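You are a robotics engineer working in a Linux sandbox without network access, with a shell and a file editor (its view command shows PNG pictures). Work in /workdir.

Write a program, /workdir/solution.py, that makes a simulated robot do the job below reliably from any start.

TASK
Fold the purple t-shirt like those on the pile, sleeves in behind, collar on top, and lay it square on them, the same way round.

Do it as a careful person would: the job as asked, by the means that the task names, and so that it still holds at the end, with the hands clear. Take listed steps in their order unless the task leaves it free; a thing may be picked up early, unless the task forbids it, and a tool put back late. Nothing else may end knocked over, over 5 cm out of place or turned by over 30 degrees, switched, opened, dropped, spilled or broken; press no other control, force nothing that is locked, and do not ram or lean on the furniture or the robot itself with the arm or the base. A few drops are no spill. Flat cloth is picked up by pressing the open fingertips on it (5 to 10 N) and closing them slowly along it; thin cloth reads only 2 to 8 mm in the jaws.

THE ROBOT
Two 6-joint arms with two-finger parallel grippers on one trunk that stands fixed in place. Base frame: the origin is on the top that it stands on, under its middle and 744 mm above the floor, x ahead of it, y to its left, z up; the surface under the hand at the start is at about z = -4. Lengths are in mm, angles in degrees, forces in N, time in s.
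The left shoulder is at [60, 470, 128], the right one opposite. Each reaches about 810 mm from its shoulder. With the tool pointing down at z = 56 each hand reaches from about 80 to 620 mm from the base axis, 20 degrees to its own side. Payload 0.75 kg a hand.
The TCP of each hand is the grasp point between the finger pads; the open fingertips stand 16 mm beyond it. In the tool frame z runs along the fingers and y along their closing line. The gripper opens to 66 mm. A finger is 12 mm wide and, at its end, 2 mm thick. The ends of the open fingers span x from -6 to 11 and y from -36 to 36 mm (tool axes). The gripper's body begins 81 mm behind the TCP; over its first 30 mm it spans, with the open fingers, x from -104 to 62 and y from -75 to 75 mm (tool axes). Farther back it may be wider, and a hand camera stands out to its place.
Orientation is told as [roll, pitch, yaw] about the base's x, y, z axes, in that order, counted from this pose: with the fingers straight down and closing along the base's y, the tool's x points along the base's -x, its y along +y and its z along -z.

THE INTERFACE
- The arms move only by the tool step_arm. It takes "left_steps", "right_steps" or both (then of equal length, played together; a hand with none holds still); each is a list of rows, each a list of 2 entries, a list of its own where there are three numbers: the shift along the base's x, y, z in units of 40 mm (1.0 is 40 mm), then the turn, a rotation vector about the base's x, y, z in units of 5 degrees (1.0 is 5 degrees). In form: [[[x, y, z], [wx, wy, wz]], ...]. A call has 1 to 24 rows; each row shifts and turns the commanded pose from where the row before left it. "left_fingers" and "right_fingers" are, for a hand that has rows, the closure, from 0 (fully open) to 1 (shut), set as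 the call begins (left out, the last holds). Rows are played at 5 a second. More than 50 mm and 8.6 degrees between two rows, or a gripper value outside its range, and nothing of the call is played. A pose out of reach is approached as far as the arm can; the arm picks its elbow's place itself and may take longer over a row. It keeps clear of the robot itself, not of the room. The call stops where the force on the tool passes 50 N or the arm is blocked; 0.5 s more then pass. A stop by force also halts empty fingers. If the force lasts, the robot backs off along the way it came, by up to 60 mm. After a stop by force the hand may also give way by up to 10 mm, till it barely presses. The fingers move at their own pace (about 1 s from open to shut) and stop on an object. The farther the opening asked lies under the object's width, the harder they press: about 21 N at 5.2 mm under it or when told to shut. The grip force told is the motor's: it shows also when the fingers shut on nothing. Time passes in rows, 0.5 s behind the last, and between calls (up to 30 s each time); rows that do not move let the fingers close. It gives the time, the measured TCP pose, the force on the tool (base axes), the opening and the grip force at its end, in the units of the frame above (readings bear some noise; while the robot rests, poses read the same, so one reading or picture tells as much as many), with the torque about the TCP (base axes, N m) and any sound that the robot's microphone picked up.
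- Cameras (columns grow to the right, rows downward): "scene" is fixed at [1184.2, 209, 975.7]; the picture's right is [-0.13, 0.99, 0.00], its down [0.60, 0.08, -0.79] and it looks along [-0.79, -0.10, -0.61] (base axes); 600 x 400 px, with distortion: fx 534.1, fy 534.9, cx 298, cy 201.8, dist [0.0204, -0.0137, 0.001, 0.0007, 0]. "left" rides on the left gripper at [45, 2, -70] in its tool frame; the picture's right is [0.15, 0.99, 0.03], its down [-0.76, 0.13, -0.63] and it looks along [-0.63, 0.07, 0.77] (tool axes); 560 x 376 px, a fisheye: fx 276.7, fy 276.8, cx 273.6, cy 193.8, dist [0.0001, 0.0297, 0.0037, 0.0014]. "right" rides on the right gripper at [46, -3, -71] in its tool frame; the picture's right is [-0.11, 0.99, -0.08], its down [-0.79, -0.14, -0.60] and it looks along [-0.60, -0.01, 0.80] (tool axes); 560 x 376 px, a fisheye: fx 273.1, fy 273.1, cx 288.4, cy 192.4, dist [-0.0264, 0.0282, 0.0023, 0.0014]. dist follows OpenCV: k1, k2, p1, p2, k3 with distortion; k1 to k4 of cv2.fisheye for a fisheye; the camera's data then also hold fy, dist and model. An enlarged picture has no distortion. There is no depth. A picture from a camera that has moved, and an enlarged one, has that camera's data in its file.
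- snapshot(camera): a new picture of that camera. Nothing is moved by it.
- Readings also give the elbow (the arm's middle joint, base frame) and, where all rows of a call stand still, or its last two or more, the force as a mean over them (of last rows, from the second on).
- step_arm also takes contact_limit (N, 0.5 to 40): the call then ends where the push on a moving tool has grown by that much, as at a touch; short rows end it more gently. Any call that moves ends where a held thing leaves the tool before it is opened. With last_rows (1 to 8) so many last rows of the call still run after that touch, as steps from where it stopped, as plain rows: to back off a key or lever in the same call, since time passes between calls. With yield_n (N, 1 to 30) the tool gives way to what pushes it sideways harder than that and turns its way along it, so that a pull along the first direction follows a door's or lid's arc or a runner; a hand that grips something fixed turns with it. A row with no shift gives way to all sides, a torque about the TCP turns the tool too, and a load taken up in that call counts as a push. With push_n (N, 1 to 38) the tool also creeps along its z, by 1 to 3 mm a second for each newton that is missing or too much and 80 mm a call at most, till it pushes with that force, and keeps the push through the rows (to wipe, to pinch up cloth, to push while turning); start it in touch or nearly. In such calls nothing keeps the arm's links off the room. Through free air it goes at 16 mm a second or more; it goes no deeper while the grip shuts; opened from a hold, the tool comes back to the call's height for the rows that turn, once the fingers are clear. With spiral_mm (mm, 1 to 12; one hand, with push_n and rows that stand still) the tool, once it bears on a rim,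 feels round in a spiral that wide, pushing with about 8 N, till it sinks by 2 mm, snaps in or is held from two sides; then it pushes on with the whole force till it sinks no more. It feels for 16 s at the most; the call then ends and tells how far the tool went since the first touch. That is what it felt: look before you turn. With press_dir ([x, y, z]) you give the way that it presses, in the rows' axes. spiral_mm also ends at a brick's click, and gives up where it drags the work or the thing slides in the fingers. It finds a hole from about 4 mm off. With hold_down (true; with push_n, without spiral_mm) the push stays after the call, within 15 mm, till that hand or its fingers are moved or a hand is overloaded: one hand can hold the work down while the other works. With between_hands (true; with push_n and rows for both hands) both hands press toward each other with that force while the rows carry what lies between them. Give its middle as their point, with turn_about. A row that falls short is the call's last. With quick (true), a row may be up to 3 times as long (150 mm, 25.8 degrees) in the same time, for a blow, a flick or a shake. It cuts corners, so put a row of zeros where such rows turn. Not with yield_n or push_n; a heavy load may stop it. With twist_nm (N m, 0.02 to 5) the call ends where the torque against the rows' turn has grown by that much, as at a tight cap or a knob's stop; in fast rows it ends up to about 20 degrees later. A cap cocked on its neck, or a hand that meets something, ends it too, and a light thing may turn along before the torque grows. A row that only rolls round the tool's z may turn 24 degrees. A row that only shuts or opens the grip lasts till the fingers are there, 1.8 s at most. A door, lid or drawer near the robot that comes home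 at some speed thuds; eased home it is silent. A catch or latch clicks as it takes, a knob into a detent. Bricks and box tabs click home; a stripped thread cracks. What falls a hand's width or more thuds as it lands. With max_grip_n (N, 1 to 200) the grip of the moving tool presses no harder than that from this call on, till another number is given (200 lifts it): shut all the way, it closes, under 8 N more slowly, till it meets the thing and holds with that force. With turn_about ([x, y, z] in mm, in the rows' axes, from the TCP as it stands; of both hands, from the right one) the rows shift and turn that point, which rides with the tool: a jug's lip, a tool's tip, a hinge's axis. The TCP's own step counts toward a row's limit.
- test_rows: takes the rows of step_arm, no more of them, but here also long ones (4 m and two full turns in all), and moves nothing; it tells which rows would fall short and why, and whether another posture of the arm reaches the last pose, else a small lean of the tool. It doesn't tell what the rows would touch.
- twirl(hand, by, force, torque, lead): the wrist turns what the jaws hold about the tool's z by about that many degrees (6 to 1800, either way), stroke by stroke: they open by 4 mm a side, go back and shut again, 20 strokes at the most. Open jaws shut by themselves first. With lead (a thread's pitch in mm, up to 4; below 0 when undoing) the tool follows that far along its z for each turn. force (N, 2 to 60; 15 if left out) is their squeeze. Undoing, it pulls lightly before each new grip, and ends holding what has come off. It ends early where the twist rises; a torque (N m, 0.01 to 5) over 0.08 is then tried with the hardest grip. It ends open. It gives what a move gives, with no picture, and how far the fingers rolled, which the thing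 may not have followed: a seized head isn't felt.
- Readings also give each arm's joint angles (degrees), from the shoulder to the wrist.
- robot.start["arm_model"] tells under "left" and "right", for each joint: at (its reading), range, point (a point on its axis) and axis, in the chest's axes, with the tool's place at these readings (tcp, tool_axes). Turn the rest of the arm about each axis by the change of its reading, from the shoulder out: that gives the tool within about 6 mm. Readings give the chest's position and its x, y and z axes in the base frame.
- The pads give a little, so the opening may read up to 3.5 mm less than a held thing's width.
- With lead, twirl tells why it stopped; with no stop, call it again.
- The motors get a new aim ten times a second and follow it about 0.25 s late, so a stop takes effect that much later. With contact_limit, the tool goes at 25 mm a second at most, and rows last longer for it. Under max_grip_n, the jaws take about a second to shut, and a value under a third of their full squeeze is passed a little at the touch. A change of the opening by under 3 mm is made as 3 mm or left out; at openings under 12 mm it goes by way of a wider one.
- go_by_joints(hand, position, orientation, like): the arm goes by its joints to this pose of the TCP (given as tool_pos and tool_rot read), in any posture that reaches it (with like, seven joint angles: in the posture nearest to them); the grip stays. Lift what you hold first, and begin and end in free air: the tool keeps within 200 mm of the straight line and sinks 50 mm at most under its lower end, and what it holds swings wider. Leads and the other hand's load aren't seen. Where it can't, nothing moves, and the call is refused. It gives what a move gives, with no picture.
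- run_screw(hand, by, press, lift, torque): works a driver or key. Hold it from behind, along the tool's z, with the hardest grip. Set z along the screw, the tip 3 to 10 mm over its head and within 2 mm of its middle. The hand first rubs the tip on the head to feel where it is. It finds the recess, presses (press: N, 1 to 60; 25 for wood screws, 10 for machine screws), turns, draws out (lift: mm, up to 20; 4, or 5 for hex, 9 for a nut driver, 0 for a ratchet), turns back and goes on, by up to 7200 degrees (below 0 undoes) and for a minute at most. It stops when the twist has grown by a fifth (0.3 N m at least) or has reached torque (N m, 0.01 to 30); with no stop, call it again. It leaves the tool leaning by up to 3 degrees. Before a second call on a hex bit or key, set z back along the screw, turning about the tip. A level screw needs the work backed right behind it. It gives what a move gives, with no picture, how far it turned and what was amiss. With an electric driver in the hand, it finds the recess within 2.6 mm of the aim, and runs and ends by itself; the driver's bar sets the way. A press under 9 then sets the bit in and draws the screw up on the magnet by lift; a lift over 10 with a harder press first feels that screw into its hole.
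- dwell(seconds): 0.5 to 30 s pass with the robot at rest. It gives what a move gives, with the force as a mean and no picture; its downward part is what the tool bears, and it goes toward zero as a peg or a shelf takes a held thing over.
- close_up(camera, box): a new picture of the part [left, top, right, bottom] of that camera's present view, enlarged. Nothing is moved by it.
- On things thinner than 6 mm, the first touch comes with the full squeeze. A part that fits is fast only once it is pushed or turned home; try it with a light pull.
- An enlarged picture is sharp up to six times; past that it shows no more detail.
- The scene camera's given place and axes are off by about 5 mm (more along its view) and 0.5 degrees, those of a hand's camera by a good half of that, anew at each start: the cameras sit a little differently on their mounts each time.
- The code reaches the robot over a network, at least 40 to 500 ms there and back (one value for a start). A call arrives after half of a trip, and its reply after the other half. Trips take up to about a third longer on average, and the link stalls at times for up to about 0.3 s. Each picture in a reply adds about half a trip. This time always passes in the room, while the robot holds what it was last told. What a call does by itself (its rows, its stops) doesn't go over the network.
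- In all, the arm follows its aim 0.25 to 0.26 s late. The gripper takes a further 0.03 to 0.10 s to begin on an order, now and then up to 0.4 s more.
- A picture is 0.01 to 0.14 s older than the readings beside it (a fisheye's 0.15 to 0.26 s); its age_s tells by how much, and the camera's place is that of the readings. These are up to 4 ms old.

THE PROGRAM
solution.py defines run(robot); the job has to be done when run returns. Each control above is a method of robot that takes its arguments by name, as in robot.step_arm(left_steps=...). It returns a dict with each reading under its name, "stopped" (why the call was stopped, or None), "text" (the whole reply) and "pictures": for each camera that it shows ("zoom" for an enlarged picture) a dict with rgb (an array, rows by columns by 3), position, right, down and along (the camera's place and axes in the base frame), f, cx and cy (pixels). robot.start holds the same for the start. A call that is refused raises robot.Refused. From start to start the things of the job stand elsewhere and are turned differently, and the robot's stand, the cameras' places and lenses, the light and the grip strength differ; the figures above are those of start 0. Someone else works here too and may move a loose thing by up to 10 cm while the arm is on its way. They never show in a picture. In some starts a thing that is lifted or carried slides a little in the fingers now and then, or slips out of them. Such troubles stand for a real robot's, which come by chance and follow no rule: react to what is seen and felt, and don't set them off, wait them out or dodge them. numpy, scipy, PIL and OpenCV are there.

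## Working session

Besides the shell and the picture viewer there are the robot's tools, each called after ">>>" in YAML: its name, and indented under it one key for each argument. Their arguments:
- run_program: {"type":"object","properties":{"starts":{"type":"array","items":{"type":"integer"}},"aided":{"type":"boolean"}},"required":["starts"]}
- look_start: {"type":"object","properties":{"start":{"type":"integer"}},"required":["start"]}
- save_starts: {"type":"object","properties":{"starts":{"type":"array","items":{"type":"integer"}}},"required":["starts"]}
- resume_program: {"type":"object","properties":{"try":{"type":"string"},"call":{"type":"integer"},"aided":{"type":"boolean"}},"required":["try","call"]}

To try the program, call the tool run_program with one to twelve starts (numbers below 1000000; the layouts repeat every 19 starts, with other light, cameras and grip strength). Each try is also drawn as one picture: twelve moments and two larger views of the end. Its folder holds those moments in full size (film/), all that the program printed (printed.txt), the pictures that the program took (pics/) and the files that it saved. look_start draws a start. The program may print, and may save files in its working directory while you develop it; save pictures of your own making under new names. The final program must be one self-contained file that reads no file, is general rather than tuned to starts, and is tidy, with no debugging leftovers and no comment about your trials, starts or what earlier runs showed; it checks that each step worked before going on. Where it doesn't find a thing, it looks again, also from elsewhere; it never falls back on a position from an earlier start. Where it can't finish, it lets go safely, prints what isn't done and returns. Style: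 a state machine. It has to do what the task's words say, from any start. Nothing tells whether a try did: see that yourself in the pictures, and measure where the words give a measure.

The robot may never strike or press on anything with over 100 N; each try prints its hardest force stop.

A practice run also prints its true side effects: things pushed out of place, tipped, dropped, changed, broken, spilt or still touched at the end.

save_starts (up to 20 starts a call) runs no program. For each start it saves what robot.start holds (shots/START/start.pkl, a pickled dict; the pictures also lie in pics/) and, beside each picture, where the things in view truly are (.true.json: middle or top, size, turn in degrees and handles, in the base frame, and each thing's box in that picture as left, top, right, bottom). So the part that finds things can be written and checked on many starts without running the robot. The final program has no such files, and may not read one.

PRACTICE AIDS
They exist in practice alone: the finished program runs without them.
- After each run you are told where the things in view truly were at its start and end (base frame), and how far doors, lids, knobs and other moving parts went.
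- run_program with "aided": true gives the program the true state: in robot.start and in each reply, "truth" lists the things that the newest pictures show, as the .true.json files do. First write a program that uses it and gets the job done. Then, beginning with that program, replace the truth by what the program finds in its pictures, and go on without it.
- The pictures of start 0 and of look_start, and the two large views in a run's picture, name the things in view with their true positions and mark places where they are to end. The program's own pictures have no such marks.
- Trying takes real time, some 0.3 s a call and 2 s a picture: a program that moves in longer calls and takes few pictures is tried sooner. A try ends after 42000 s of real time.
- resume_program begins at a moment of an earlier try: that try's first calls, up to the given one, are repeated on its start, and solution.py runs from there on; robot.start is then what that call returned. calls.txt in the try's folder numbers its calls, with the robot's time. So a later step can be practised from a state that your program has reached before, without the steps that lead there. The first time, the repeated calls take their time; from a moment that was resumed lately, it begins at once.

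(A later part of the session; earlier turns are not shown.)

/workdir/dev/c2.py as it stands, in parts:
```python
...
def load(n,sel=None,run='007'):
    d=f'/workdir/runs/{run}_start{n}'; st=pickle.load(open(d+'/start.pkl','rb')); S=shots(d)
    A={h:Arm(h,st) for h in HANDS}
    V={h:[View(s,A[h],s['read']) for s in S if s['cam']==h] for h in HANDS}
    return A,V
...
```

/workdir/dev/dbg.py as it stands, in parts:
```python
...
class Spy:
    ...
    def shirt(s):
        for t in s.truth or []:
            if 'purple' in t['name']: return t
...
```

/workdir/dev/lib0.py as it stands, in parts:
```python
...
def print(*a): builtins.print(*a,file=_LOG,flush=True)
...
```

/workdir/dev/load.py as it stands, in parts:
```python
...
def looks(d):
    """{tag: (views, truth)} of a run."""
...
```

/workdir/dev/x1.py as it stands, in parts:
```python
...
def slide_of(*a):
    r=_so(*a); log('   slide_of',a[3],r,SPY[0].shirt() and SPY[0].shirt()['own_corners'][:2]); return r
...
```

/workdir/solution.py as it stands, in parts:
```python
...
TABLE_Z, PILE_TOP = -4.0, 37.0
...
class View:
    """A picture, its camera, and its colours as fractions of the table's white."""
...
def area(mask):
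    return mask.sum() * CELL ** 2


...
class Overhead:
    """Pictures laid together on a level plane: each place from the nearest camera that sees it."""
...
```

```bash
cd /workdir && cat src/d_shirt.py src/e_cloth.py dev/dbg.py dev/x1.py dev/e11.py
```

```text
# --------------------------------------------------------------- the shirt
# Places on the shirt are [from the hem toward the collar, to the left of its middle line].

HALF_PATTERN = np.array([[0, 150], [243, 152], [245, 195], [328, 239], [392, 135], [427, 50]], float)
PATTERN = resample(np.vstack([HALF_PATTERN * [1, -1], [415, 0], HALF_PATTERN[::-1]]), 4.0)
LANDMARKS = np.array([[305.0, 0.0], HALF_PATTERN[1], HALF_PATTERN[1] * [1, -1]])  # print, armpits
FLAT_AREA = cv2.contourArea(PATTERN.astype(np.float32))


def outward_normals(rim):
    return -left_of(unit(np.roll(rim, -2, 0) - np.roll(rim, 2, 0)))


def turning(rim):
    """By how many degrees a rim turns left about each of its points."""
    return wrap(bearing(np.roll(rim, -5, 0) - rim) - bearing(rim - np.roll(rim, 5, 0)))


class Shirt:
    """The T-shirt's pattern, laid and bent so that it explains as much of an outline as it can."""

    KNOTS = np.stack(np.mgrid[0:421:140, -210:211:140], -1).reshape(-1, 2)

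    def __init__(self, mask, emblem, edge, angles=range(0, 360, 15), pattern=PATTERN):
        self.mask, self.emblem, self.pattern = mask, emblem, pattern
        rim = outline(mask)
        on_table = edge.to_local(rim)[:, 0] < 5
        self.rim, self.normals = rim[on_table], outward_normals(rim)[on_table]
        self.notches = rim[on_table & (turning(rim) < -40)]
        fits = [self.bend_pattern(frame) for frame in self.likely_frames(angles)]
        self.score, self.frame, self.bends = max(fits, key=lambda fit: fit[0])

    def likely_frames(self, angles):
        """For each direction, where the unbent pattern fits best."""
        step = 4.0
        plane = np.stack(np.mgrid[-300:740:step, -520:520:step], -1)
        distance, nearest = cKDTree(self.pattern).query(plane)
        normals = outward_normals(self.pattern)[nearest]
        outside = np.where(((plane - self.pattern[nearest]) * normals).sum(-1) > 0, distance, 0)
        closeness, overhang = np.exp(-(distance / 16) ** 2), np.clip(outside - 12, 0, 60) / 25
        middles = np.stack(np.mgrid[100:331:10, -110:111:10], -1).reshape(-1, 1, 2)
        middle = GRID[self.mask].mean(0)
        for angle in angles:
            frame = Frame(middle, angle)
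            index = ((frame.to_local(self.rim[::3]) + middles - plane[0, 0]) / step).round().astype(int)
            i, j = np.moveaxis(index.clip(0, len(plane) - 1), -1, 0)
            alike = (normals[i, j] * frame.to_local(middle + self.normals[::3])).sum(-1).clip(0) ** 6
            score = 12 * (closeness[i, j] * alike - overhang[i, j]).sum(1)
            score += self.landmark_score(frame.to_table(LANDMARKS - middles))
            yield Frame(frame.to_table(-middles[score.argmax(), 0]), angle)

    def landmark_score(self, landmarks):
        score = 0.0
        if len(self.notches):
            misses = cKDTree(self.notches).query(landmarks[..., 1:, :])[0]
            score += 140 * np.exp(-(misses / 22) ** 2).sum(-1)
        if self.emblem is not None:
            score -= 3 * norm(landmarks[..., 0, :] - self.emblem).clip(0, 150)
        return score

    def basis(self, places):
        places = np.asarray(places, float)
        bumps = 9 * np.exp(-(norm(places[..., None, :] - self.KNOTS) / 140) ** 2)
        return np.concatenate([bumps, 0.05 * (places - [220, 0]), 25 + 0 * places[..., :1]], -1)

    def bend_pattern(self, frame):
        basis = self.basis(self.pattern)
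        bends = np.zeros((basis.shape[1], 2))
        for reach in (24, 20, 16, 14, 12, 10, 8, 8):
            laid = frame.to_table(self.pattern) + basis @ bends
            tree = cKDTree(np.hstack([laid, 2 * reach * outward_normals(laid)]))
            distance, nearest = tree.query(np.hstack([self.rim, 2 * reach * self.normals]))
            weights = np.exp(-0.5 * (distance / reach) ** 2)
            slopes = (basis[nearest][..., None] * self.normals[:, None]).reshape(len(nearest), -1)
            misses = ((self.rim - frame.to_table(self.pattern[nearest])) * self.normals).sum(1)
            bends = np.linalg.solve((slopes.T * weights) @ slopes + 60 * np.eye(slopes.shape[1]),
                                    slopes.T @ (weights * misses)).reshape(-1, 2)
        polygon = laid.astype(np.float32)
        outside = np.array([-cv2.pointPolygonTest(polygon, tuple(point), True) for point in self.rim])
        score = 4 * (weights.sum() - np.clip(outside - 8, 0, 60).sum() / 25) - 4 * (bends ** 2).sum()
        score += self.landmark_score(frame.to_table(LANDMARKS) + self.basis(LANDMARKS) @ bends)
        return score, frame, bends

    def place(self, places):
        """Where places of the pattern lie on the table."""
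        return self.frame.to_table(places) + self.basis(places) @ self.bends

    def shows(self, place, radius):
        """The share of the pattern's rim about this place that lies on the outline."""
        laid = self.place(self.pattern[norm(self.pattern - place) < radius])
        return (cKDTree(self.rim).query(laid)[0] < 9).mean()


class Oblong:
    """The rectangle that a folded garment's outline keeps to; its frame is at its middle."""

    def __init__(self, mask, toward=None):
        self.rim = outline(mask)
        normals = outward_normals(self.rim)
        angle = np.degrees(np.angle(np.exp(4j * np.radians(bearing(normals))).sum())) / 4
        if toward is None:
            toward = bearing(np.linalg.eigh(np.cov(GRID[mask].T))[1][:, 1])
        frame = Frame(GRID[mask].mean(0), toward + wrap(angle - toward, 90))
        local, facing = frame.to_local(self.rim), frame.to_local(frame.origin + normals)
        low, high = (np.array([np.median(local[way * facing[:, axis] > 0.7, axis]) for axis in (0, 1)])
                     for way in (-1, 1))
        self.frame = Frame(frame.to_table((low + high) / 2), frame.angle)
        self.size = high - low

    def beyond(self, points):
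        """How far points lie outside it."""
        return (abs(self.frame.to_local(points)) - self.size / 2).max(-1)


def collar_strength(overhead, oblong):
    """How clearly a collar's dark arc shows at the end toward which the oblong points."""
    shade = np.log(overhead.colours.sum(-1) + 0.05)
    turns = np.radians(np.arange(-55, 56, 5))
    best = 0.0
    for radius, aside in itertools.product((45, 55, 70), (-10, -5, 0, 5, 10)):
        arc = np.stack([radius * (1 - np.cos(turns)), radius * np.sin(turns) + aside], -1)
        depths = np.stack([oblong.size[0] / 2 - np.arange(32, 96, 2), np.zeros(32)], -1)
        profile = value_at(shade, oblong.frame.to_table(depths[:, None] + arc)).mean(1)
        best = max(best, (np.minimum(profile[:-10], profile[10:]) - profile[5:-5]).max())
    return best


# ---------------------------------------------------------- handling cloth

PINCH_OPENING, RELEASE_OPENING, PINCH_FORCE, GRIPS = 43.0, 30.0, 9.0, (17.0, 14.0)
HOVER, TAUT = 110.0, 3.5


def inward_of(places):
    """For each hand's place, the way toward the other hand's."""
    middle = np.mean([place[:2] for place in places.values()], 0)
    return {hand: unit(middle - place[:2]) for hand, place in places.items()}


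class Worker(Hands):
    """Looking, pinching, stretching and letting go."""

    def __init__(self, robot):
        super().__init__(robot)
        self.twist = {}

    def view(self, hand):
        picture = self.robot.snapshot(camera=hand)["pictures"][hand]
        return HandView(picture, self.arms[hand], self.reading)

    def scene(self):
        return View(self.robot.snapshot(camera="scene")["pictures"]["scene"])

    def outward(self, hand, x, y, z, turn, lean):
        """A pose given for the left hand, mirrored for the right; turn counts from the arm's line."""
        place = np.array([x, SIDE[hand] * y])
        way = unit(place - self.arms[hand].shoulder[:2])
        return np.r_[place, z, bearing(way) + SIDE[hand] * turn, lean * way]

    def go_outward(self, *pose, **options):
        self.move([{hand: self.outward(hand, *pose) for hand in HANDS}], pace=90, **options)

    def stand_by(self, **options):
        self.go_outward(280, 240, 300, -40, 0, **options)

    def calibrate(self):
        views = {hand: [] for hand in HANDS}
        for pose in ((300, 240, 300, -26, 0), (200, 190, 170, -32, 0), (250, 140, 150, -70, 10),
                     (330, 230, 300, -108, 0), (300, 190, 480, -155, 38), (185, 265, 590, -156, 58)):
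            self.go_outward(*pose, opening=FULL_OPENING)
            for hand in HANDS:
                views[hand].append(self.view(hand))
        for hand in HANDS:
            calibrate(self.arms[hand], views[hand])
        return [views[hand][index] for index in (-1, -2) for hand in HANDS]

    def survey(self, x=215, y=165, turn=-160):
        """A picture from each hand, high above the table."""
        if min(self.pose(hand)[2] for hand in HANDS) < 500:
            self.go_outward(280, 250, 300, -80, 0)
        self.go_outward(x, y, 505, turn, 53, opening=FULL_OPENING, rest=1)
        return [self.view(hand) for hand in HANDS]

    def pinch_options(self, hand, spot, closing, turn=0.0, slack=0.02, scoop=0.0, flips=(-180, 0, 180)):
        """Poses that pinch at a spot along about this bearing and leave the wrist room for `turn`.

        With `scoop`, the fingers point that many degrees along the bearing, to get under an edge.
        """
        outward = bearing(spot[:2] - self.arms[hand].shoulder[:2])
        yaw = outward - turn / 2 + wrap(closing - 90 - outward + turn / 2, 180)
        flip, off, lean = np.array(list(itertools.product(flips, range(-80, 81, 10), range(-56, 57, 4))), float).T
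        yaws = yaw + flip + off
        poses = np.column_stack([np.tile(np.r_[spot, TABLE_Z][:3], (len(yaws), 1)), yaws,
                                 heading(yaws) * lean[:, None] + scoop * heading(closing + off)])
        costs = abs(lean) + slack * off ** 2 + 0.1 * abs(flip)
        costs += 3 * np.maximum(abs(yaws + turn - outward) - 140, 0)
        return poses, costs + 30 * self.strain(hand, poses + np.r_[0, 0, 60, 0, 0, 0])

    def plan_pinch(self, spots, closings, later, scoop=0.0):
        """Poses for two pinches, each hand that way round in which the stops `later(poses)` go best."""
        plans = []
        for flips in itertools.product((-180, 0, 180), repeat=2):
            options = {hand: self.pinch_options(hand, spots[hand], closings[hand], 0.0, 0.2, scoop, [flip])
                       for hand, flip in zip(HANDS, flips)}
            if not any(flips) or max(costs.min() for _, costs in options.values()) < 250:
                poses, cost = self.choose(options)
                stops = later(poses)
                stops.append({hand: stop + [0, 0, HOVER, 0, 0, 0] for hand, stop in stops[-1].items()})
                plans.append((cost + 1.5 * self.route(stops, poses)[1], poses))
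        return min(plans, key=lambda plan: plan[0])

    def press(self, hands, force):
        for _ in range(7):
            lacking = {hand: np.clip((force - self.force(hand)[2]) / 2, -4, 4) for hand in hands}
            if max(lacking.values()) < 1 and min(lacking.values()) > -3:
                return
            self.shift({hand: -UP * (lack + 0.5) for hand, lack in lacking.items()})

    def pinch(self, poses, opening=PINCH_OPENING, creep=0.0):
        """Press the open fingers on the cloth and shut them, while the hands creep toward each other."""
        inward = inward_of(poses)

        def at(rise, apart=0.0):
            return {hand: pose + np.r_[[0, SIDE[hand] * apart] - creep * inward[hand], rise, 0, 0, 0]
                    for hand, pose in poses.items()}

        self.stand_by(opening=opening)
        apart = 70.0 * (len(poses) - 1)
        way_out, _ = self.route([at(HOVER), at(HOVER + 30, apart / 2), at(HOVER + 80, apart)], poses)
        self.move(way_out[::-1], pace=80)
        self.land([at(40), at(0)], 45, 11)
        self.press(poses, PINCH_FORCE)
        for grip, by in zip(GRIPS, (creep, 0.0)):
            self.shift({hand: np.r_[by * inward[hand], 0] for hand in poses}, pace=by / 6 + 0.01,
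                       opening=0.0, max_grip_n=grip, rest=4 * bool(by))
            if min(self.reading[hand + "_grasp_force"] for hand in poses) > 10:
                break
        self.check_hold(poses)

    def check_hold(self, hands):
        for hand in hands:
            if self.gap(hand) < 1.0:
                raise Setback(f"the {hand} hand holds no cloth")

    def tension(self):
        """The pull between the hands, from the force across each arm, where friction is least."""
        way = unit((self.tip("left") - self.tip("right"))[:2])
        pull = share = 0.0
        for hand in HANDS:
            across = left_of(unit((self.tip(hand) - self.arms[hand].shoulder)[:2]))
            pull -= SIDE[hand] * (self.force(hand)[:2] @ across) * (way @ across)
            share += (way @ across) ** 2
        return pull / share

    def pair(self, middle, height, angle, width, lean=(0, 0)):
        """A stop for the hands that hold the cloth; the angle is that from the right to the left."""
        return {hand: np.r_[middle + SIDE[hand] * heading(angle) * width / 2, height, angle + twist, lean]
                for hand, twist in self.twist.items()}

    def note_hold(self, hands, angle):
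        self.twist = {hand: self.pose(hand)[3] - angle for hand in hands}

    def lift_pair(self, middle, height, angle):
        """Raise what both hands hold and turn it to this angle; gives the hands' distance."""
        left, right = (self.pose(hand)[:2] for hand in HANDS)
        width, first = norm(left - right), angle + wrap(bearing(left - right) - angle)
        self.note_hold(HANDS, first)
        start = (left + right) / 2
        self.go([self.pair(start + (middle - start) * min(1, 1.5 * part), 100 + (height - 100) * part,
                           first + (angle - first) * part, width - 10) for part in np.linspace(0, 1, 5)],
                pace=[25, 45, 45, 45, 45])
        self.check_hold(HANDS)
        return width - 10

    def stretch(self, middle, height, angle, width, widest):
        """Part the hands till the cloth between them is taut; gives their distance then."""
        slack, step = 2.5, 24
        while width < widest:
            width = min(width + step, widest)
            self.go([self.pair(middle, height, angle, width)])
            pull = self.tension()
            if pull > slack + TAUT:
                break
            slack, step = min(slack + 0.3, pull), 12 if pull > slack + TAUT / 2 else 24
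        self.check_hold(HANDS)
        return norm(self.tip("left") - self.tip("right"))

    def let_go(self, hands, opening=RELEASE_OPENING):
        self.set_fingers(hands, opening)
        back = {hand: self.pose(hand) + np.r_[-45 * tool_of(self.pose(hand))[1][:, 2], 0, 0, 0] for hand in hands}
        self.go([back, {hand: pose + [0, 25 * SIDE[hand], 80, 0, 0, 0] for hand, pose in back.items()}], pace=[20, 45])


# ---- development aids
import os, time, pickle, builtins, inspect
np.set_printoptions(suppress=True,precision=1,linewidth=200)
_LOG=open('log.txt','w') if '/runs/' in os.getcwd() else None
def log(*a): builtins.print(*a,file=_LOG,flush=True)
def start_no(): return int(os.getcwd().split('start')[-1].split('_')[0])
class Spy:
    def __init__(s,robot): s._r=robot; s.start=robot.start; s.Refused=robot.Refused; s.n=0; s.t0=time.time(); s.last=robot.start; s.truth=robot.start.get('truth'); s.k=0; s.tag=''
    def shirt(s):
        for t in s.truth or []:
            if 'purple' in t['name']: return t
    def __getattr__(s,name):
        f=getattr(s._r,name)
        def g(**kw):
            r=f(**kw); s.n+=1
            if r.get('truth'): s.truth=r['truth']
            who='<'.join(x.function for x in inspect.stack(0)[1:6] if x.function not in('move','go','shift','<module>','run','main'))
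            if 'time' in r and name not in('snapshot','close_up','test_rows'):
                s.last=r
                extra=[l for l in r['text'].split('\n') if not l.startswith(('time','left_','right_','chest')) and 'joints allow' not in l]
                log('#%d %s w%.0f t%.1f %s'%(s.n,who,time.time()-s.t0,r['time'],' '.join('%s %s F%s g%s/%.0f'%(h[0].upper(),np.round(r[h+'_tool_pos']).astype(int).tolist(),list(r[h+'_wrist_force']),r[h+'_finger_gap'],r[h+'_grasp_force']) for h in HANDS if h+'_steps' in kw)),('EXTRA '+str(extra)) if extra else '')
            elif name in('snapshot','close_up'):
                pic=dict(next(iter(r['pictures'].values()))); pic.pop('rgb'); pic.update(cam=kw['camera'],zoom=name=='close_up',n=s.n,who=who,tag=s.tag,truth=r.get('truth'),read={k:v for k,v in s.last.items() if k not in('pictures','text','truth')})
                pic['file']=max((x for x in os.listdir('pics') if x.endswith('.png')),key=lambda x:int(x.split('_')[0]))
                with open('shots.pkl','ab') as o: pickle.dump(pic,o)
            else: log('#%d %s %s'%(s.n,name,r['text'][:300]))
            return r
        return g
def tomap(p): return np.stack([(600-np.asarray(p)[...,1])/2,(680-np.asarray(p)[...,0])/2],-1)-1
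def save_map(J,R,tag):
    t=R.shirt(); im=(J.overhead.colours[::-1,::-1,::-1]*250).clip(0,255).astype(np.uint8).copy()
    if t:
        for i,p in enumerate(t['own_corners']+[t['neck']]): cv2.circle(im,tuple(tomap(p).astype(int).tolist()),2,[(0,0,255),(0,160,255),(255,0,0),(255,200,0),(0,200,0)][i],-1)
    cv2.putText(im,tag+(' %.2f top %d'%(t['lies_open'],t['top_z']) if t else ''),(110,95),0,.5,(0,0,255),1)
    log('LOOK',tag,area(J.mask),t and {k:t[k] for k in ('own_corners','neck','top_z','lies_open')})
    cv2.imwrite('map%02d.png'%R.k,im[60:390,60:540])
def spy_on(cls,name,fmt):
    f=getattr(cls,name)
    def g(*a,**k):
        r=f(*a,**k); log('  ',name,fmt(a,r)); return r
    setattr(cls,name,g)
spy_on(Worker,'tension',lambda a,r:'%.1f at %.0f'%(r,norm(a[0].tip('left')-a[0].tip('right'))))
spy_on(Job,'site',lambda a,r:(r.origin,r.angle))
spy_on(Oblong,'__init__',lambda a,r:(a[0].size,a[0].frame.origin,round(a[0].frame.angle),'beyond %.0f'%a[0].beyond(a[0].rim).max()))
spy_on(Shirt,'__init__',lambda a,r:(round(a[0].score),a[0].frame.angle))
_so=slide_of
def slide_of(*a):
    r=_so(*a); log('   slide_of',a[3],r,SPY[0].shirt() and SPY[0].shirt()['own_corners'][:2]); return r
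SPY=[None]
def zoom(R,st,centre,half=230):
    p=st['pictures']['scene']; d=np.array(centre,float)-p['position']; z=d@p['along']
    u,v=p['cx']+p['f']*(d@p['right'])/z,p['cy']+p['f']*(d@p['down'])/z; w=p['f']*half/z; h=w*2/3
    u=np.clip(u,w,600-w); v=np.clip(v,h,400-h); R.close_up(camera='scene',box=[int(u-w),int(v-h),int(u+w),int(v+h)])
_land=Hands.land
def _l(self,route,*a):
    _land(self,route,*a); log('   landed',{h:(p,self.tip(h)-p[:3]) for h,p in route[-1].items()})
Hands.land=_l
_move=Hands.move
def _m(self,route,**k):
    tr=[round(float(self.trouble(p))) for p in route]
    if max(tr)>0: log('   TROUBLE',tr,route[int(np.argmax(tr))])
    return _move(self,route,**k)
Hands.move=_m
def scene_box(robot):
    p=robot.start['pictures']['scene']; d=np.array([230,0,170.])-p['position']; z=d@p['along']
    u,v=p['cx']+p['f']*(d@p['right'])/z,p['cy']+p['f']*(d@p['down'])/z; w=min(299,p['f']*430/z); h=w*2/3
    u=np.clip(u,w,600-w); v=np.clip(v,h,400-h); return [int(u-w),int(v-h),int(u+w),int(v+h)]
def run(robot):
    R=Spy(robot); J=Job(R); state='prepare'; last=['start']; count={}
    VARIANT.update(variant(start_no())); log(VARIANT)
    pickle.dump({k:v for k,v in robot.start.items()},open('start.pkl','wb'))
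    SPY[0]=R; J.peek=lambda c=None,half=230: zoom(R,robot.start,(J.hands.pose('left')[:3]+J.hands.pose('right')[:3])/2-[0,0,30] if c is None else c,half)
    sv=J.hands.survey
    def survey(*a,**k):
        R.k+=1; R.tag='%02d%s'%(R.k,last[0]); v=sv(*a,**k); R.tag=''; return v
    J.hands.survey=survey
    while state!='done':
        count[state]=count.get(state,0)+1
        if count[state]>LIMIT.get(state,99) or time.time()-R.t0>WALL: log('LIMIT',state); break
        log('STATE',state); k=R.k
        try: nxt=getattr(J,state)()
        except Setback as e:
            log('SETBACK',e); nxt='inspect'; last[0]='setback'
            H=J.hands
            try:
                hold=[h for h in HANDS if 1<H.gap(h)<30]
                if hold: H.go([{h:np.r_[250,y*SIDE[J.free_hand]+(SIDE[h]*100 if len(hold)>1 else 0),z,H.pose(h)[3],0,0] for h in hold} for y,z in (((0,420),(280,20)) if hold==[J.free_hand] else ((170,420),(-20,20)))])
                H.let_go(HANDS)
            except Setback as e: log('SETBACK2',e); H.set_fingers(HANDS,43)
        else:
            if R.k>k and state!='prepare': save_map(J,R,last[0])
            if not state.startswith(('check','inspect','prepare')): last[0]=state
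        if state=='prepare':
            pickle.dump({h:J.hands.arms[h].errors for h in HANDS},open('errors.pkl','wb'))
            if robot.start['time']>1: nxt=resume(J)
        state=nxt
VARIANT={}
VARIANT={}
STARTS=[0,4,6,18,9,7,20,8,12,14,13,3]
LIMIT={'spread':2,'lay_sideways':4,'fold_first_side':2}; WALL=2600
def variant(n):
    i=STARTS.index(n) if n in STARTS else n
    return dict(scoop=8, spare3=25, past=5, z3=[25,42][i%2], inset4=[38,55][i//6%2], pitch=[20,45][i//2%2], back=0.85, pull=[0,5][i//3%2])
```

```bash
cd /workdir && cat dev/load.py dev/v4.py dev/st.sh dev/ph.py; ls runs/013_start3 runs/013_start3/pics | head -80
```

```text
import sys,pickle,glob,os
sys.path.insert(0,'/workdir/dev')
exec(''.join(open(f).read() for f in sorted(glob.glob('/workdir/src/*.py'))))
np.set_printoptions(suppress=True,precision=1,linewidth=200)
def shots(d):
    S=[]
    with open(d+'/shots.pkl','rb') as f:
        while True:
            try: s=pickle.load(f)
            except EOFError: break
            s['rgb']=cv2.imread(d+'/pics/'+s['file'])[...,::-1].copy(); S.append(s)
    return S
def grid(ims,cols,out='/workdir/m.png'):
    ims=list(ims)
    while len(ims)%cols: ims.append(ims[0]*0)
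    cv2.imwrite(out,np.vstack([np.hstack(ims[r:r+cols]) for r in range(0,len(ims),cols)]))
def looks(d):
    """{tag: (views, truth)} of a run."""
    st=pickle.load(open(d+'/start.pkl','rb')); E=pickle.load(open(d+'/errors.pkl','rb'))
    A={h:Arm(h,st) for h in HANDS}
    for h in HANDS: A[h].errors=E[h]
    out={}
    with open(d+'/shots.pkl','rb') as f:
        while True:
            try: s=pickle.load(f)
            except EOFError: break
            if s['tag'] and s['cam']!='scene' and not s['zoom']:
                s['rgb']=cv2.imread(d+'/pics/'+s['file'])[...,::-1].copy()
                e=out.setdefault(s['tag'],[[],None]); e[0].append(HandView(s,A[s['cam']],s['read']))
                for t in s['truth'] or []:
                    if 'purple' in t['name']: e[1]=t
    return out
class Canvas:
    def __init__(s,O,k=1.0,x=(0,580),y=(-400,400),gain=235):
        s.k=k;s.x=x;s.y=y
        X,Y=np.meshgrid(np.arange(x[1],x[0],-1/k),np.arange(y[1],y[0],-1/k),indexing='ij')
        s.im=(np.nan_to_num(sample(O.colours,cells(np.stack([X,Y],-1))))[...,::-1]*gain).clip(0,255).astype(np.uint8).copy()
    def px(s,p): p=np.asarray(p,float); return np.round(np.stack([(s.y[1]-p[...,1]),(s.x[1]-p[...,0])],-1)*s.k*4).astype(np.int32)
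    def line(s,P,c=(0,255,0),closed=True): cv2.polylines(s.im,[s.px(P)],closed,c,1,cv2.LINE_AA,2)
    def dot(s,p,c=(0,0,255),r=3): cv2.circle(s.im,tuple(s.px(np.asarray(p)[:2]).tolist()),int(r*4),c,-1,cv2.LINE_AA,2)
    def text(s,t,row=0): cv2.putText(s.im,t,(3,13+14*row),0,.45,(0,0,230),1)
    def truth(s,t):
        if t:
            for i,p in enumerate(t['own_corners']+[t['neck']]): s.dot(p,[(0,0,255),(0,160,255),(255,0,0),(255,200,0),(0,200,0)][i],2.5)
"""v4.py RUN scale tags(comma) starts... : crops about the shirt of the last look with each tag"""
from load import *
run,k,tags=sys.argv[1],float(sys.argv[2]),sys.argv[3].split(',')
starts=sys.argv[4:] or sorted((d.split('start')[-1] for d in glob.glob(f'/workdir/runs/{run}_start*')),key=int)
SZ={'lay_sideways':(4,480),'spread':(4,480),'fold_first_side':(4,480),'fold_second_side':(8,470),'halve':(14,320),'stack':(53,340)}
Hh=int(os.environ.get('H',350))
rows=[]
for s in starts:
    L=looks(f'/workdir/runs/{run}_start{s}'); ims=[]
    for t in tags:
        z,w=SZ.get(t,(14,340)); c=[x for x in L if x[2:]==t]
        if not c: ims.append(np.zeros((len(np.arange(0,Hh,1/k)),len(np.arange(0,w,1/k)),3),np.uint8)); continue
        V,T=L[c[-1]]; O=Overhead(V,TABLE_Z+z); P=GRID[O.shirt()]; m=np.round((P.min(0)+P.max(0))/2)
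        C=Canvas(O,k,(m[0]-Hh/2,m[0]+Hh/2),(m[1]-w/2,m[1]+w/2),300); C.truth(T); C.text(s+' '+c[-1]); ims.append(C.im)
    h=min(i.shape[0] for i in ims); rows.append(np.hstack([i[:h] for i in ims]))
h,w=min(r.shape[0] for r in rows),min(r.shape[1] for r in rows)
grid([r[:h,:w] for r in rows],max(1,2000//w))
for d in $(ls -d /workdir/runs/$1_start* | sort -V); do echo "== ${d##*start}: $(grep -E 'STATE|SETBACK|LIMIT|ERROR' $d/log.txt | grep -v -E 'STATE (inspect|prepare|check)' | sed 's/STATE //; s/; the commanded.*//; s/stopped in row//' | tr '\n' ';')"; done
"""ph.py RUN state starts: gaps, landings and oblongs of a state"""
import sys,glob,re
run,state=sys.argv[1:3]
for s in sys.argv[3:] or sorted((d.split('start')[-1] for d in glob.glob(f'/workdir/runs/{run}_start*')),key=int):
    T=open(f'/workdir/runs/{run}_start{s}/log.txt').read(); parts=T.split('STATE ')
    for i,p in enumerate(parts):
        if p.startswith(state+'\n'):
            g=[' '.join(re.findall(r' g([\d.]+)/',l)) for l in p.split('\n') if re.search(r' g\d\d?\.\d/[12]\d',l)]
            o=[re.sub(r'array|[(),\']|\.\d| +(?= )','',l[11:]) for q in parts[i+1:i+2] for l in q.split('\n') if '__init__' in l][-1:]
            print(s,'gaps',g[0] if g else '','->',g[-1] if g else '',*o)
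            if '-' not in state:
                for l in p.split('\n'):
                    if 'landed' in l or 'free_end' in l or 'TROUBLE' in l: print('    ',re.sub(r'array|[(){},\':]|\.\d*| +(?= )|np.float64|landed','',l).replace('left','L').replace('right','R').replace('  ',' ').replace('  ',' '))
runs/013_start3:
calls.txt
errors.pkl
film
film.png
log.txt
map02.png
map03.png
map04.png
map05.png
map06.png
map07.png
map08.png
pics
printed.txt
shots.pkl
solution.py
start.pkl

runs/013_start3/pics:
000_left.json
000_left.png
000_right.json
000_right.png
000_scene.json
000_scene.png
002_left.json
002_left.png
003_right.json
003_right.png
005_left.json
005_left.png
006_right.json
006_right.png
008_left.json
008_left.png
009_right.json
009_right.png
012_left.json
012_left.png
013_right.json
013_right.png
015_left.json
015_left.png
016_right.json
016_right.png
018_left.json
018_left.png
019_right.json
019_right.png
022_left.json
022_left.png
023_right.json
023_right.png
025_left.json
025_left.png
026_right.json
026_right.png
049_left.json
049_left.png
050_right.json
050_right.png
071_left.json
071_left.png
072_right.json
072_right.png
094_left.json
094_left.png
095_right.json
095_right.png
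107_zoom.json
107_zoom.png
113_left.json
113_left.png
114_right.json
114_right.png
124_zoom.json
124_zoom.png
125_left.json
125_left.png
```

```bash
cd /workdir/dev && cat > t20.py <<'E'
from load import *
import time
for s in (0,3,6,7,20,12):
    d=f'/workdir/runs/013_start{s}'
    st=pickle.load(open(d+'/start.pkl','rb'))
    L=looks(d); V,T=L[sorted(L)[0]]
    m=Overhead(V,TABLE_Z+14).shirt()
    t=time.time(); v=View(st['pictures']['scene'])
    print(s,area(m),slide_of(v,m,np.ones_like(m),np.zeros(2)),slide_of(v,m,np.ones_like(m),np.array([20.,-30])),time.time()-t)
E
python t20.py; cd ..; cat src/*.py dev/dbg.py dev/x1.py dev/e11.py > solution.py; python -c "import solution"
```

```text
0 33132.0 [-4. -8.] [-4. -8.] 0.46406078338623047
3 34044.0 [-6.  2.] [-6.  2.] 0.3543736934661865
6 34568.0 [2. 2.] [2. 2.] 0.38000965118408203
7 34800.0 [ 10. -10.] [ 10. -10.] 0.4589676856994629
20 34956.0 [  6. -10.] [  8. -16.] 0.36789560317993164
12 34032.0 [6. 4.] [8. 2.] 0.36820077896118164
```

>>> run_program:
  starts: [0,4,6,18,9,7,20,8,12,14,13,3]
  aided: true

```text
start 0: the program ran to its end; ended at 227 s after 132 calls; force stops 0; side effects: none; picture: runs/015_start0/film.png
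truly, at the start (base frame, mm): purple t-shirt middle [264.0, -166.0, 21.0], its own corners (two of the hem, then the upper outer ends) [[248.0, -156.0, -3.0], [271.0, -219.0, -3.0], [286.0, -258.0, 1.0], [213.0, -81.0, -4.0]], the middle of its top edge [243.0, -279.0, -3.0], 24% lying open; folded t-shirt middle [264.0, 314.0, 27.0], turned 81.0 degrees; folded t-shirt middle [255.0, 316.0, 6.0], turned 78.0 degrees
truly, at the end (base frame, mm): purple t-shirt middle [291.0, 315.0, 53.0], its own corners (two of the hem, then the upper outer ends) [[305.0, 386.0, 48.0], [254.0, 357.0, 42.0], [304.0, 324.0, 40.0], [285.0, 280.0, 38.0]], the middle of its top edge [167.0, 327.0, 39.0], 31% lying open

start 4: the program ran to its end; ended at 204 s after 138 calls; force stops 0; side effects: none; picture: runs/015_start4/film.png
truly, at the start (base frame, mm): purple t-shirt middle [282.0, -137.0, 21.0], its own corners (two of the hem, then the upper outer ends) [[267.0, -125.0, -4.0], [283.0, -190.0, -4.0], [293.0, -231.0, 0.0], [239.0, -47.0, -4.0]], the middle of its top edge [249.0, -247.0, -4.0], 24% lying open; folded t-shirt middle [183.0, 228.0, 26.0], turned 95.0 degrees; folded t-shirt middle [171.0, 220.0, 5.0], turned 93.0 degrees
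truly, at the end (base frame, mm): purple t-shirt middle [211.0, 237.0, 49.0], its own corners (two of the hem, then the upper outer ends) [[158.0, 199.0, 38.0], [147.0, 281.0, 53.0], [212.0, 263.0, 41.0], [246.0, 183.0, 46.0]], the middle of its top edge [80.0, 206.0, 38.0], 35% lying open

start 6: the program ran to its end; ended at 234 s after 153 calls; force stops 0; side effects: none; picture: runs/015_start6/film.png
truly, at the start (base frame, mm): purple t-shirt middle [210.0, 207.0, 23.0], its own corners (two of the hem, then the upper outer ends) [[228.0, 201.0, -2.0], [192.0, 257.0, -2.0], [169.0, 292.0, 2.0], [279.0, 136.0, -2.0]], the middle of its top edge [206.0, 322.0, -2.0], 24% lying open; folded t-shirt middle [288.0, -322.0, 28.0], turned -68.0 degrees; folded t-shirt middle [296.0, -309.0, 7.0], turned -71.0 degrees
truly, at the end (base frame, mm): purple t-shirt middle [241.0, -284.0, 48.0], its own corners (two of the hem, then the upper outer ends) [[197.0, -201.0, 4.0], [215.0, -191.0, 39.0], [311.0, -382.0, 30.0], [189.0, -263.0, 45.0]], the middle of its top edge [337.0, -254.0, 40.0], 31% lying open

start 18: the program ran to its end; ended at 226 s after 139 calls; force stops 0; side effects: none; picture: runs/015_start18/film.png
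truly, at the start (base frame, mm): purple t-shirt middle [223.0, -172.0, 21.0], its own corners (two of the hem, then the upper outer ends) [[205.0, -166.0, -3.0], [242.0, -222.0, -3.0], [266.0, -257.0, 1.0], [153.0, -103.0, -4.0]], the middle of its top edge [230.0, -287.0, -3.0], 24% lying open; folded t-shirt middle [200.0, 238.0, 27.0], turned 64.0 degrees; folded t-shirt middle [191.0, 234.0, 5.0], turned 61.0 degrees
truly, at the end (base frame, mm): purple t-shirt middle [207.0, 182.0, 44.0], its own corners (two of the hem, then the upper outer ends) [[202.0, 48.0, 17.0], [173.0, 98.0, 29.0], [237.0, 243.0, 38.0], [183.0, 111.0, 51.0]], the middle of its top edge [69.0, 250.0, 40.0], 38% lying open

start 9: the program ran to its end; ended at 202 s after 142 calls; force stops 0; side effects: none; picture: runs/015_start9/film.png
truly, at the start (base frame, mm): purple t-shirt middle [216.0, -266.0, 16.0], its own corners (two of the hem, then the upper outer ends) [[198.0, -259.0, -9.0], [231.0, -317.0, -8.0], [252.0, -354.0, -4.0], [151.0, -191.0, -9.0]], the middle of its top edge [214.0, -381.0, -8.0], 24% lying open; folded t-shirt middle [168.0, 229.0, 21.0], turned 113.0 degrees; folded t-shirt middle [160.0, 217.0, 0.0], turned 110.0 degrees
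truly, at the end (base frame, mm): purple t-shirt middle [193.0, 227.0, 40.0], its own corners (two of the hem, then the upper outer ends) [[243.0, 121.0, 0.0], [182.0, 171.0, 37.0], [143.0, 284.0, 33.0], [243.0, 134.0, 16.0]], the middle of its top edge [93.0, 191.0, 33.0], 33% lying open

start 7: the program ran to its end; ended at 236 s after 161 calls; force stops 0; side effects: none; picture: runs/015_start7/film.png
truly, at the start (base frame, mm): purple t-shirt middle [225.0, 194.0, 24.0], its own corners (two of the hem, then the upper outer ends) [[244.0, 190.0, 0.0], [202.0, 243.0, 0.0], [176.0, 275.0, 4.0], [300.0, 130.0, 0.0]], the middle of its top edge [210.0, 308.0, 0.0], 24% lying open; folded t-shirt middle [309.0, -325.0, 30.0], turned -56.0 degrees; folded t-shirt middle [315.0, -320.0, 9.0], turned -59.0 degrees
truly, at the end (base frame, mm): purple t-shirt middle [296.0, -345.0, 58.0], its own corners (two of the hem, then the upper outer ends) [[346.0, -415.0, 47.0], [367.0, -342.0, 54.0], [292.0, -371.0, 53.0], [285.0, -305.0, 41.0]], the middle of its top edge [408.0, -272.0, 43.0], 32% lying open

start 20: the program ran to its end; ended at 303 s after 161 calls; force stops 0; side effects: none; picture: runs/015_start20/film.png
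truly, at the start (base frame, mm): purple t-shirt middle [240.0, 282.0, 19.0], its own corners (two of the hem, then the upper outer ends) [[258.0, 274.0, -6.0], [227.0, 334.0, -6.0], [208.0, 371.0, -2.0], [301.0, 204.0, -6.0]], the middle of its top edge [247.0, 397.0, -6.0], 24% lying open; folded t-shirt middle [141.0, -242.0, 24.0], turned -113.0 degrees; folded t-shirt middle [150.0, -242.0, 3.0], turned -116.0 degrees
truly, at the end (base frame, mm): purple t-shirt middle [137.0, -205.0, 42.0], its own corners (two of the hem, then the upper outer ends) [[183.0, -68.0, -2.0], [178.0, -128.0, 22.0], [102.0, -277.0, 35.0], [119.0, -204.0, 56.0]], the middle of its top edge [173.0, -248.0, 36.0], 28% lying open

start 8: the program ran to its end; ended at 195 s after 132 calls; force stops 0; side effects: none; picture: runs/015_start8/film.png
truly, at the start (base frame, mm): purple t-shirt middle [112.0, -152.0, 25.0], its own corners (two of the hem, then the upper outer ends) [[99.0, -138.0, 0.0], [105.0, -205.0, 1.0], [109.0, -247.0, 5.0], [85.0, -57.0, 0.0]], the middle of its top edge [62.0, -256.0, 1.0], 24% lying open
truly, at the end (base frame, mm): purple t-shirt middle [164.0, 220.0, 51.0], its own corners (two of the hem, then the upper outer ends) [[214.0, 125.0, 12.0], [171.0, 123.0, 35.0], [181.0, 255.0, 49.0], [165.0, 210.0, 50.0]], the middle of its top edge [113.0, 222.0, 46.0], 30% lying open

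start 12: the program ran to its end; ended at 215 s after 137 calls; force stops 0; side effects: none; picture: runs/015_start12/film.png
truly, at the start (base frame, mm): purple t-shirt middle [118.0, -214.0, 17.0], its own corners (two of the hem, then the upper outer ends) [[99.0, -213.0, -7.0], [150.0, -256.0, -7.0], [183.0, -283.0, -3.0], [31.0, -166.0, -8.0]], the middle of its top edge [157.0, -322.0, -7.0], 24% lying open; folded t-shirt middle [115.0, 228.0, 23.0], turned 95.0 degrees; folded t-shirt middle [103.0, 221.0, 2.0], turned 92.0 degrees
truly, at the end (base frame, mm): purple t-shirt middle [132.0, 211.0, 51.0], its own corners (two of the hem, then the upper outer ends) [[69.0, 163.0, 35.0], [147.0, 124.0, 8.0], [158.0, 247.0, 46.0], [128.0, 205.0, 34.0]], the middle of its top edge [42.0, 203.0, 35.0], 24% lying open

start 14: the program ran to its end; ended at 214 s after 138 calls; force stops 0; side effects: none; picture: runs/015_start14/film.png
truly, at the start (base frame, mm): purple t-shirt middle [181.0, -87.0, 20.0], its own corners (two of the hem, then the upper outer ends) [[162.0, -83.0, -5.0], [203.0, -136.0, -5.0], [230.0, -168.0, -1.0], [105.0, -23.0, -5.0]], the middle of its top edge [196.0, -201.0, -5.0], 24% lying open; folded t-shirt middle [286.0, 302.0, 25.0], turned 92.0 degrees; folded t-shirt middle [275.0, 297.0, 4.0], turned 90.0 degrees
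truly, at the end (base frame, mm): purple t-shirt middle [308.0, 264.0, 39.0], its own corners (two of the hem, then the upper outer ends) [[307.0, 165.0, -2.0], [309.0, 250.0, 41.0], [263.0, 421.0, -3.0], [379.0, 193.0, 19.0]], the middle of its top edge [296.0, 232.0, 47.0], 28% lying open

start 13: the program ran to its end; ended at 279 s after 182 calls; force stops 0; side effects: none; picture: runs/015_start13/film.png
truly, at the start (base frame, mm): purple t-shirt middle [260.0, -225.0, 25.0], its own corners (two of the hem, then the upper outer ends) [[242.0, -225.0, 1.0], [292.0, -268.0, 1.0], [325.0, -295.0, 5.0], [174.0, -177.0, 1.0]], the middle of its top edge [299.0, -334.0, 1.0], 24% lying open; folded t-shirt middle [210.0, 253.0, 31.0], turned 87.0 degrees; folded t-shirt middle [200.0, 255.0, 10.0], turned 84.0 degrees
truly, at the end (base frame, mm): purple t-shirt middle [210.0, 254.0, 57.0], its own corners (two of the hem, then the upper outer ends) [[165.0, 221.0, 43.0], [163.0, 324.0, 50.0], [211.0, 287.0, 46.0], [218.0, 186.0, 42.0]], the middle of its top edge [169.0, 268.0, 45.0], 25% lying open

start 3: the program ran to its end; ended at 226 s after 146 calls; force stops 0; side effects: kid tee is still touched; picture: runs/015_start3/film.png
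truly, at the start (base frame, mm): purple t-shirt middle [229.0, -240.0, 21.0], its own corners (two of the hem, then the upper outer ends) [[213.0, -229.0, -3.0], [234.0, -293.0, -3.0], [247.0, -333.0, 1.0], [180.0, -154.0, -4.0]], the middle of its top edge [205.0, -352.0, -3.0], 24% lying open; folded t-shirt middle [250.0, 224.0, 27.0], turned 71.0 degrees; folded t-shirt middle [240.0, 225.0, 6.0], turned 68.0 degrees
truly, at the end (base frame, mm): purple t-shirt middle [122.0, -106.0, 7.0], its own corners (two of the hem, then the upper outer ends) [[316.0, -13.0, 4.0], [182.0, -8.0, 1.0], [222.0, -78.0, -3.0], [160.0, -256.0, -3.0]], the middle of its top edge [34.0, -243.0, -3.0], 45% lying open
```

```bash
cd /workdir && sh dev/st.sh 015; cd dev; python v4.py 015 0.8 lay_sideways,fold_first_side,fold_second_side,halve,stack 0 3 4 6 7 8; cp ../m.png ../m1.png;  python v4.py 015 0.8 lay_sideways,fold_first_side,fold_second_side,halve,stack 9 12 13 14 18 20; cp ../m.png ../m2.png
```

```text
== 0: spread;lay_sideways;fold_first_side;fold_second_side;halve;stack;
== 3: spread;lay_sideways;fold_first_side;fold_second_side;halve;stack;SETBACK a pose was out of reach;spread;LIMIT spread;
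== 4: spread;lay_sideways;fold_first_side;fold_second_side;halve;stack;
== 6: spread;lay_sideways;lay_sideways;fold_first_side;fold_second_side;halve;stack;
== 7: spread;lay_sideways;lay_sideways;fold_first_side;fold_second_side;halve;stack;
== 8: spread;lay_sideways;fold_first_side;fold_second_side;halve;stack;
== 9: spread;lay_sideways;fold_first_side;fold_second_side;halve;stack;
== 12: spread;lay_sideways;fold_first_side;fold_second_side;halve;stack;
== 13: spread;lay_sideways;lay_sideways;lay_sideways;fold_first_side;fold_second_side;halve;stack;
== 14: spread;lay_sideways;fold_first_side;fold_second_side;halve;stack;
== 18: spread;lay_sideways;fold_first_side;fold_second_side;halve;stack;
== 20: spread;lay_sideways;lay_sideways;fold_first_side;fold_second_side;halve;stack;
```

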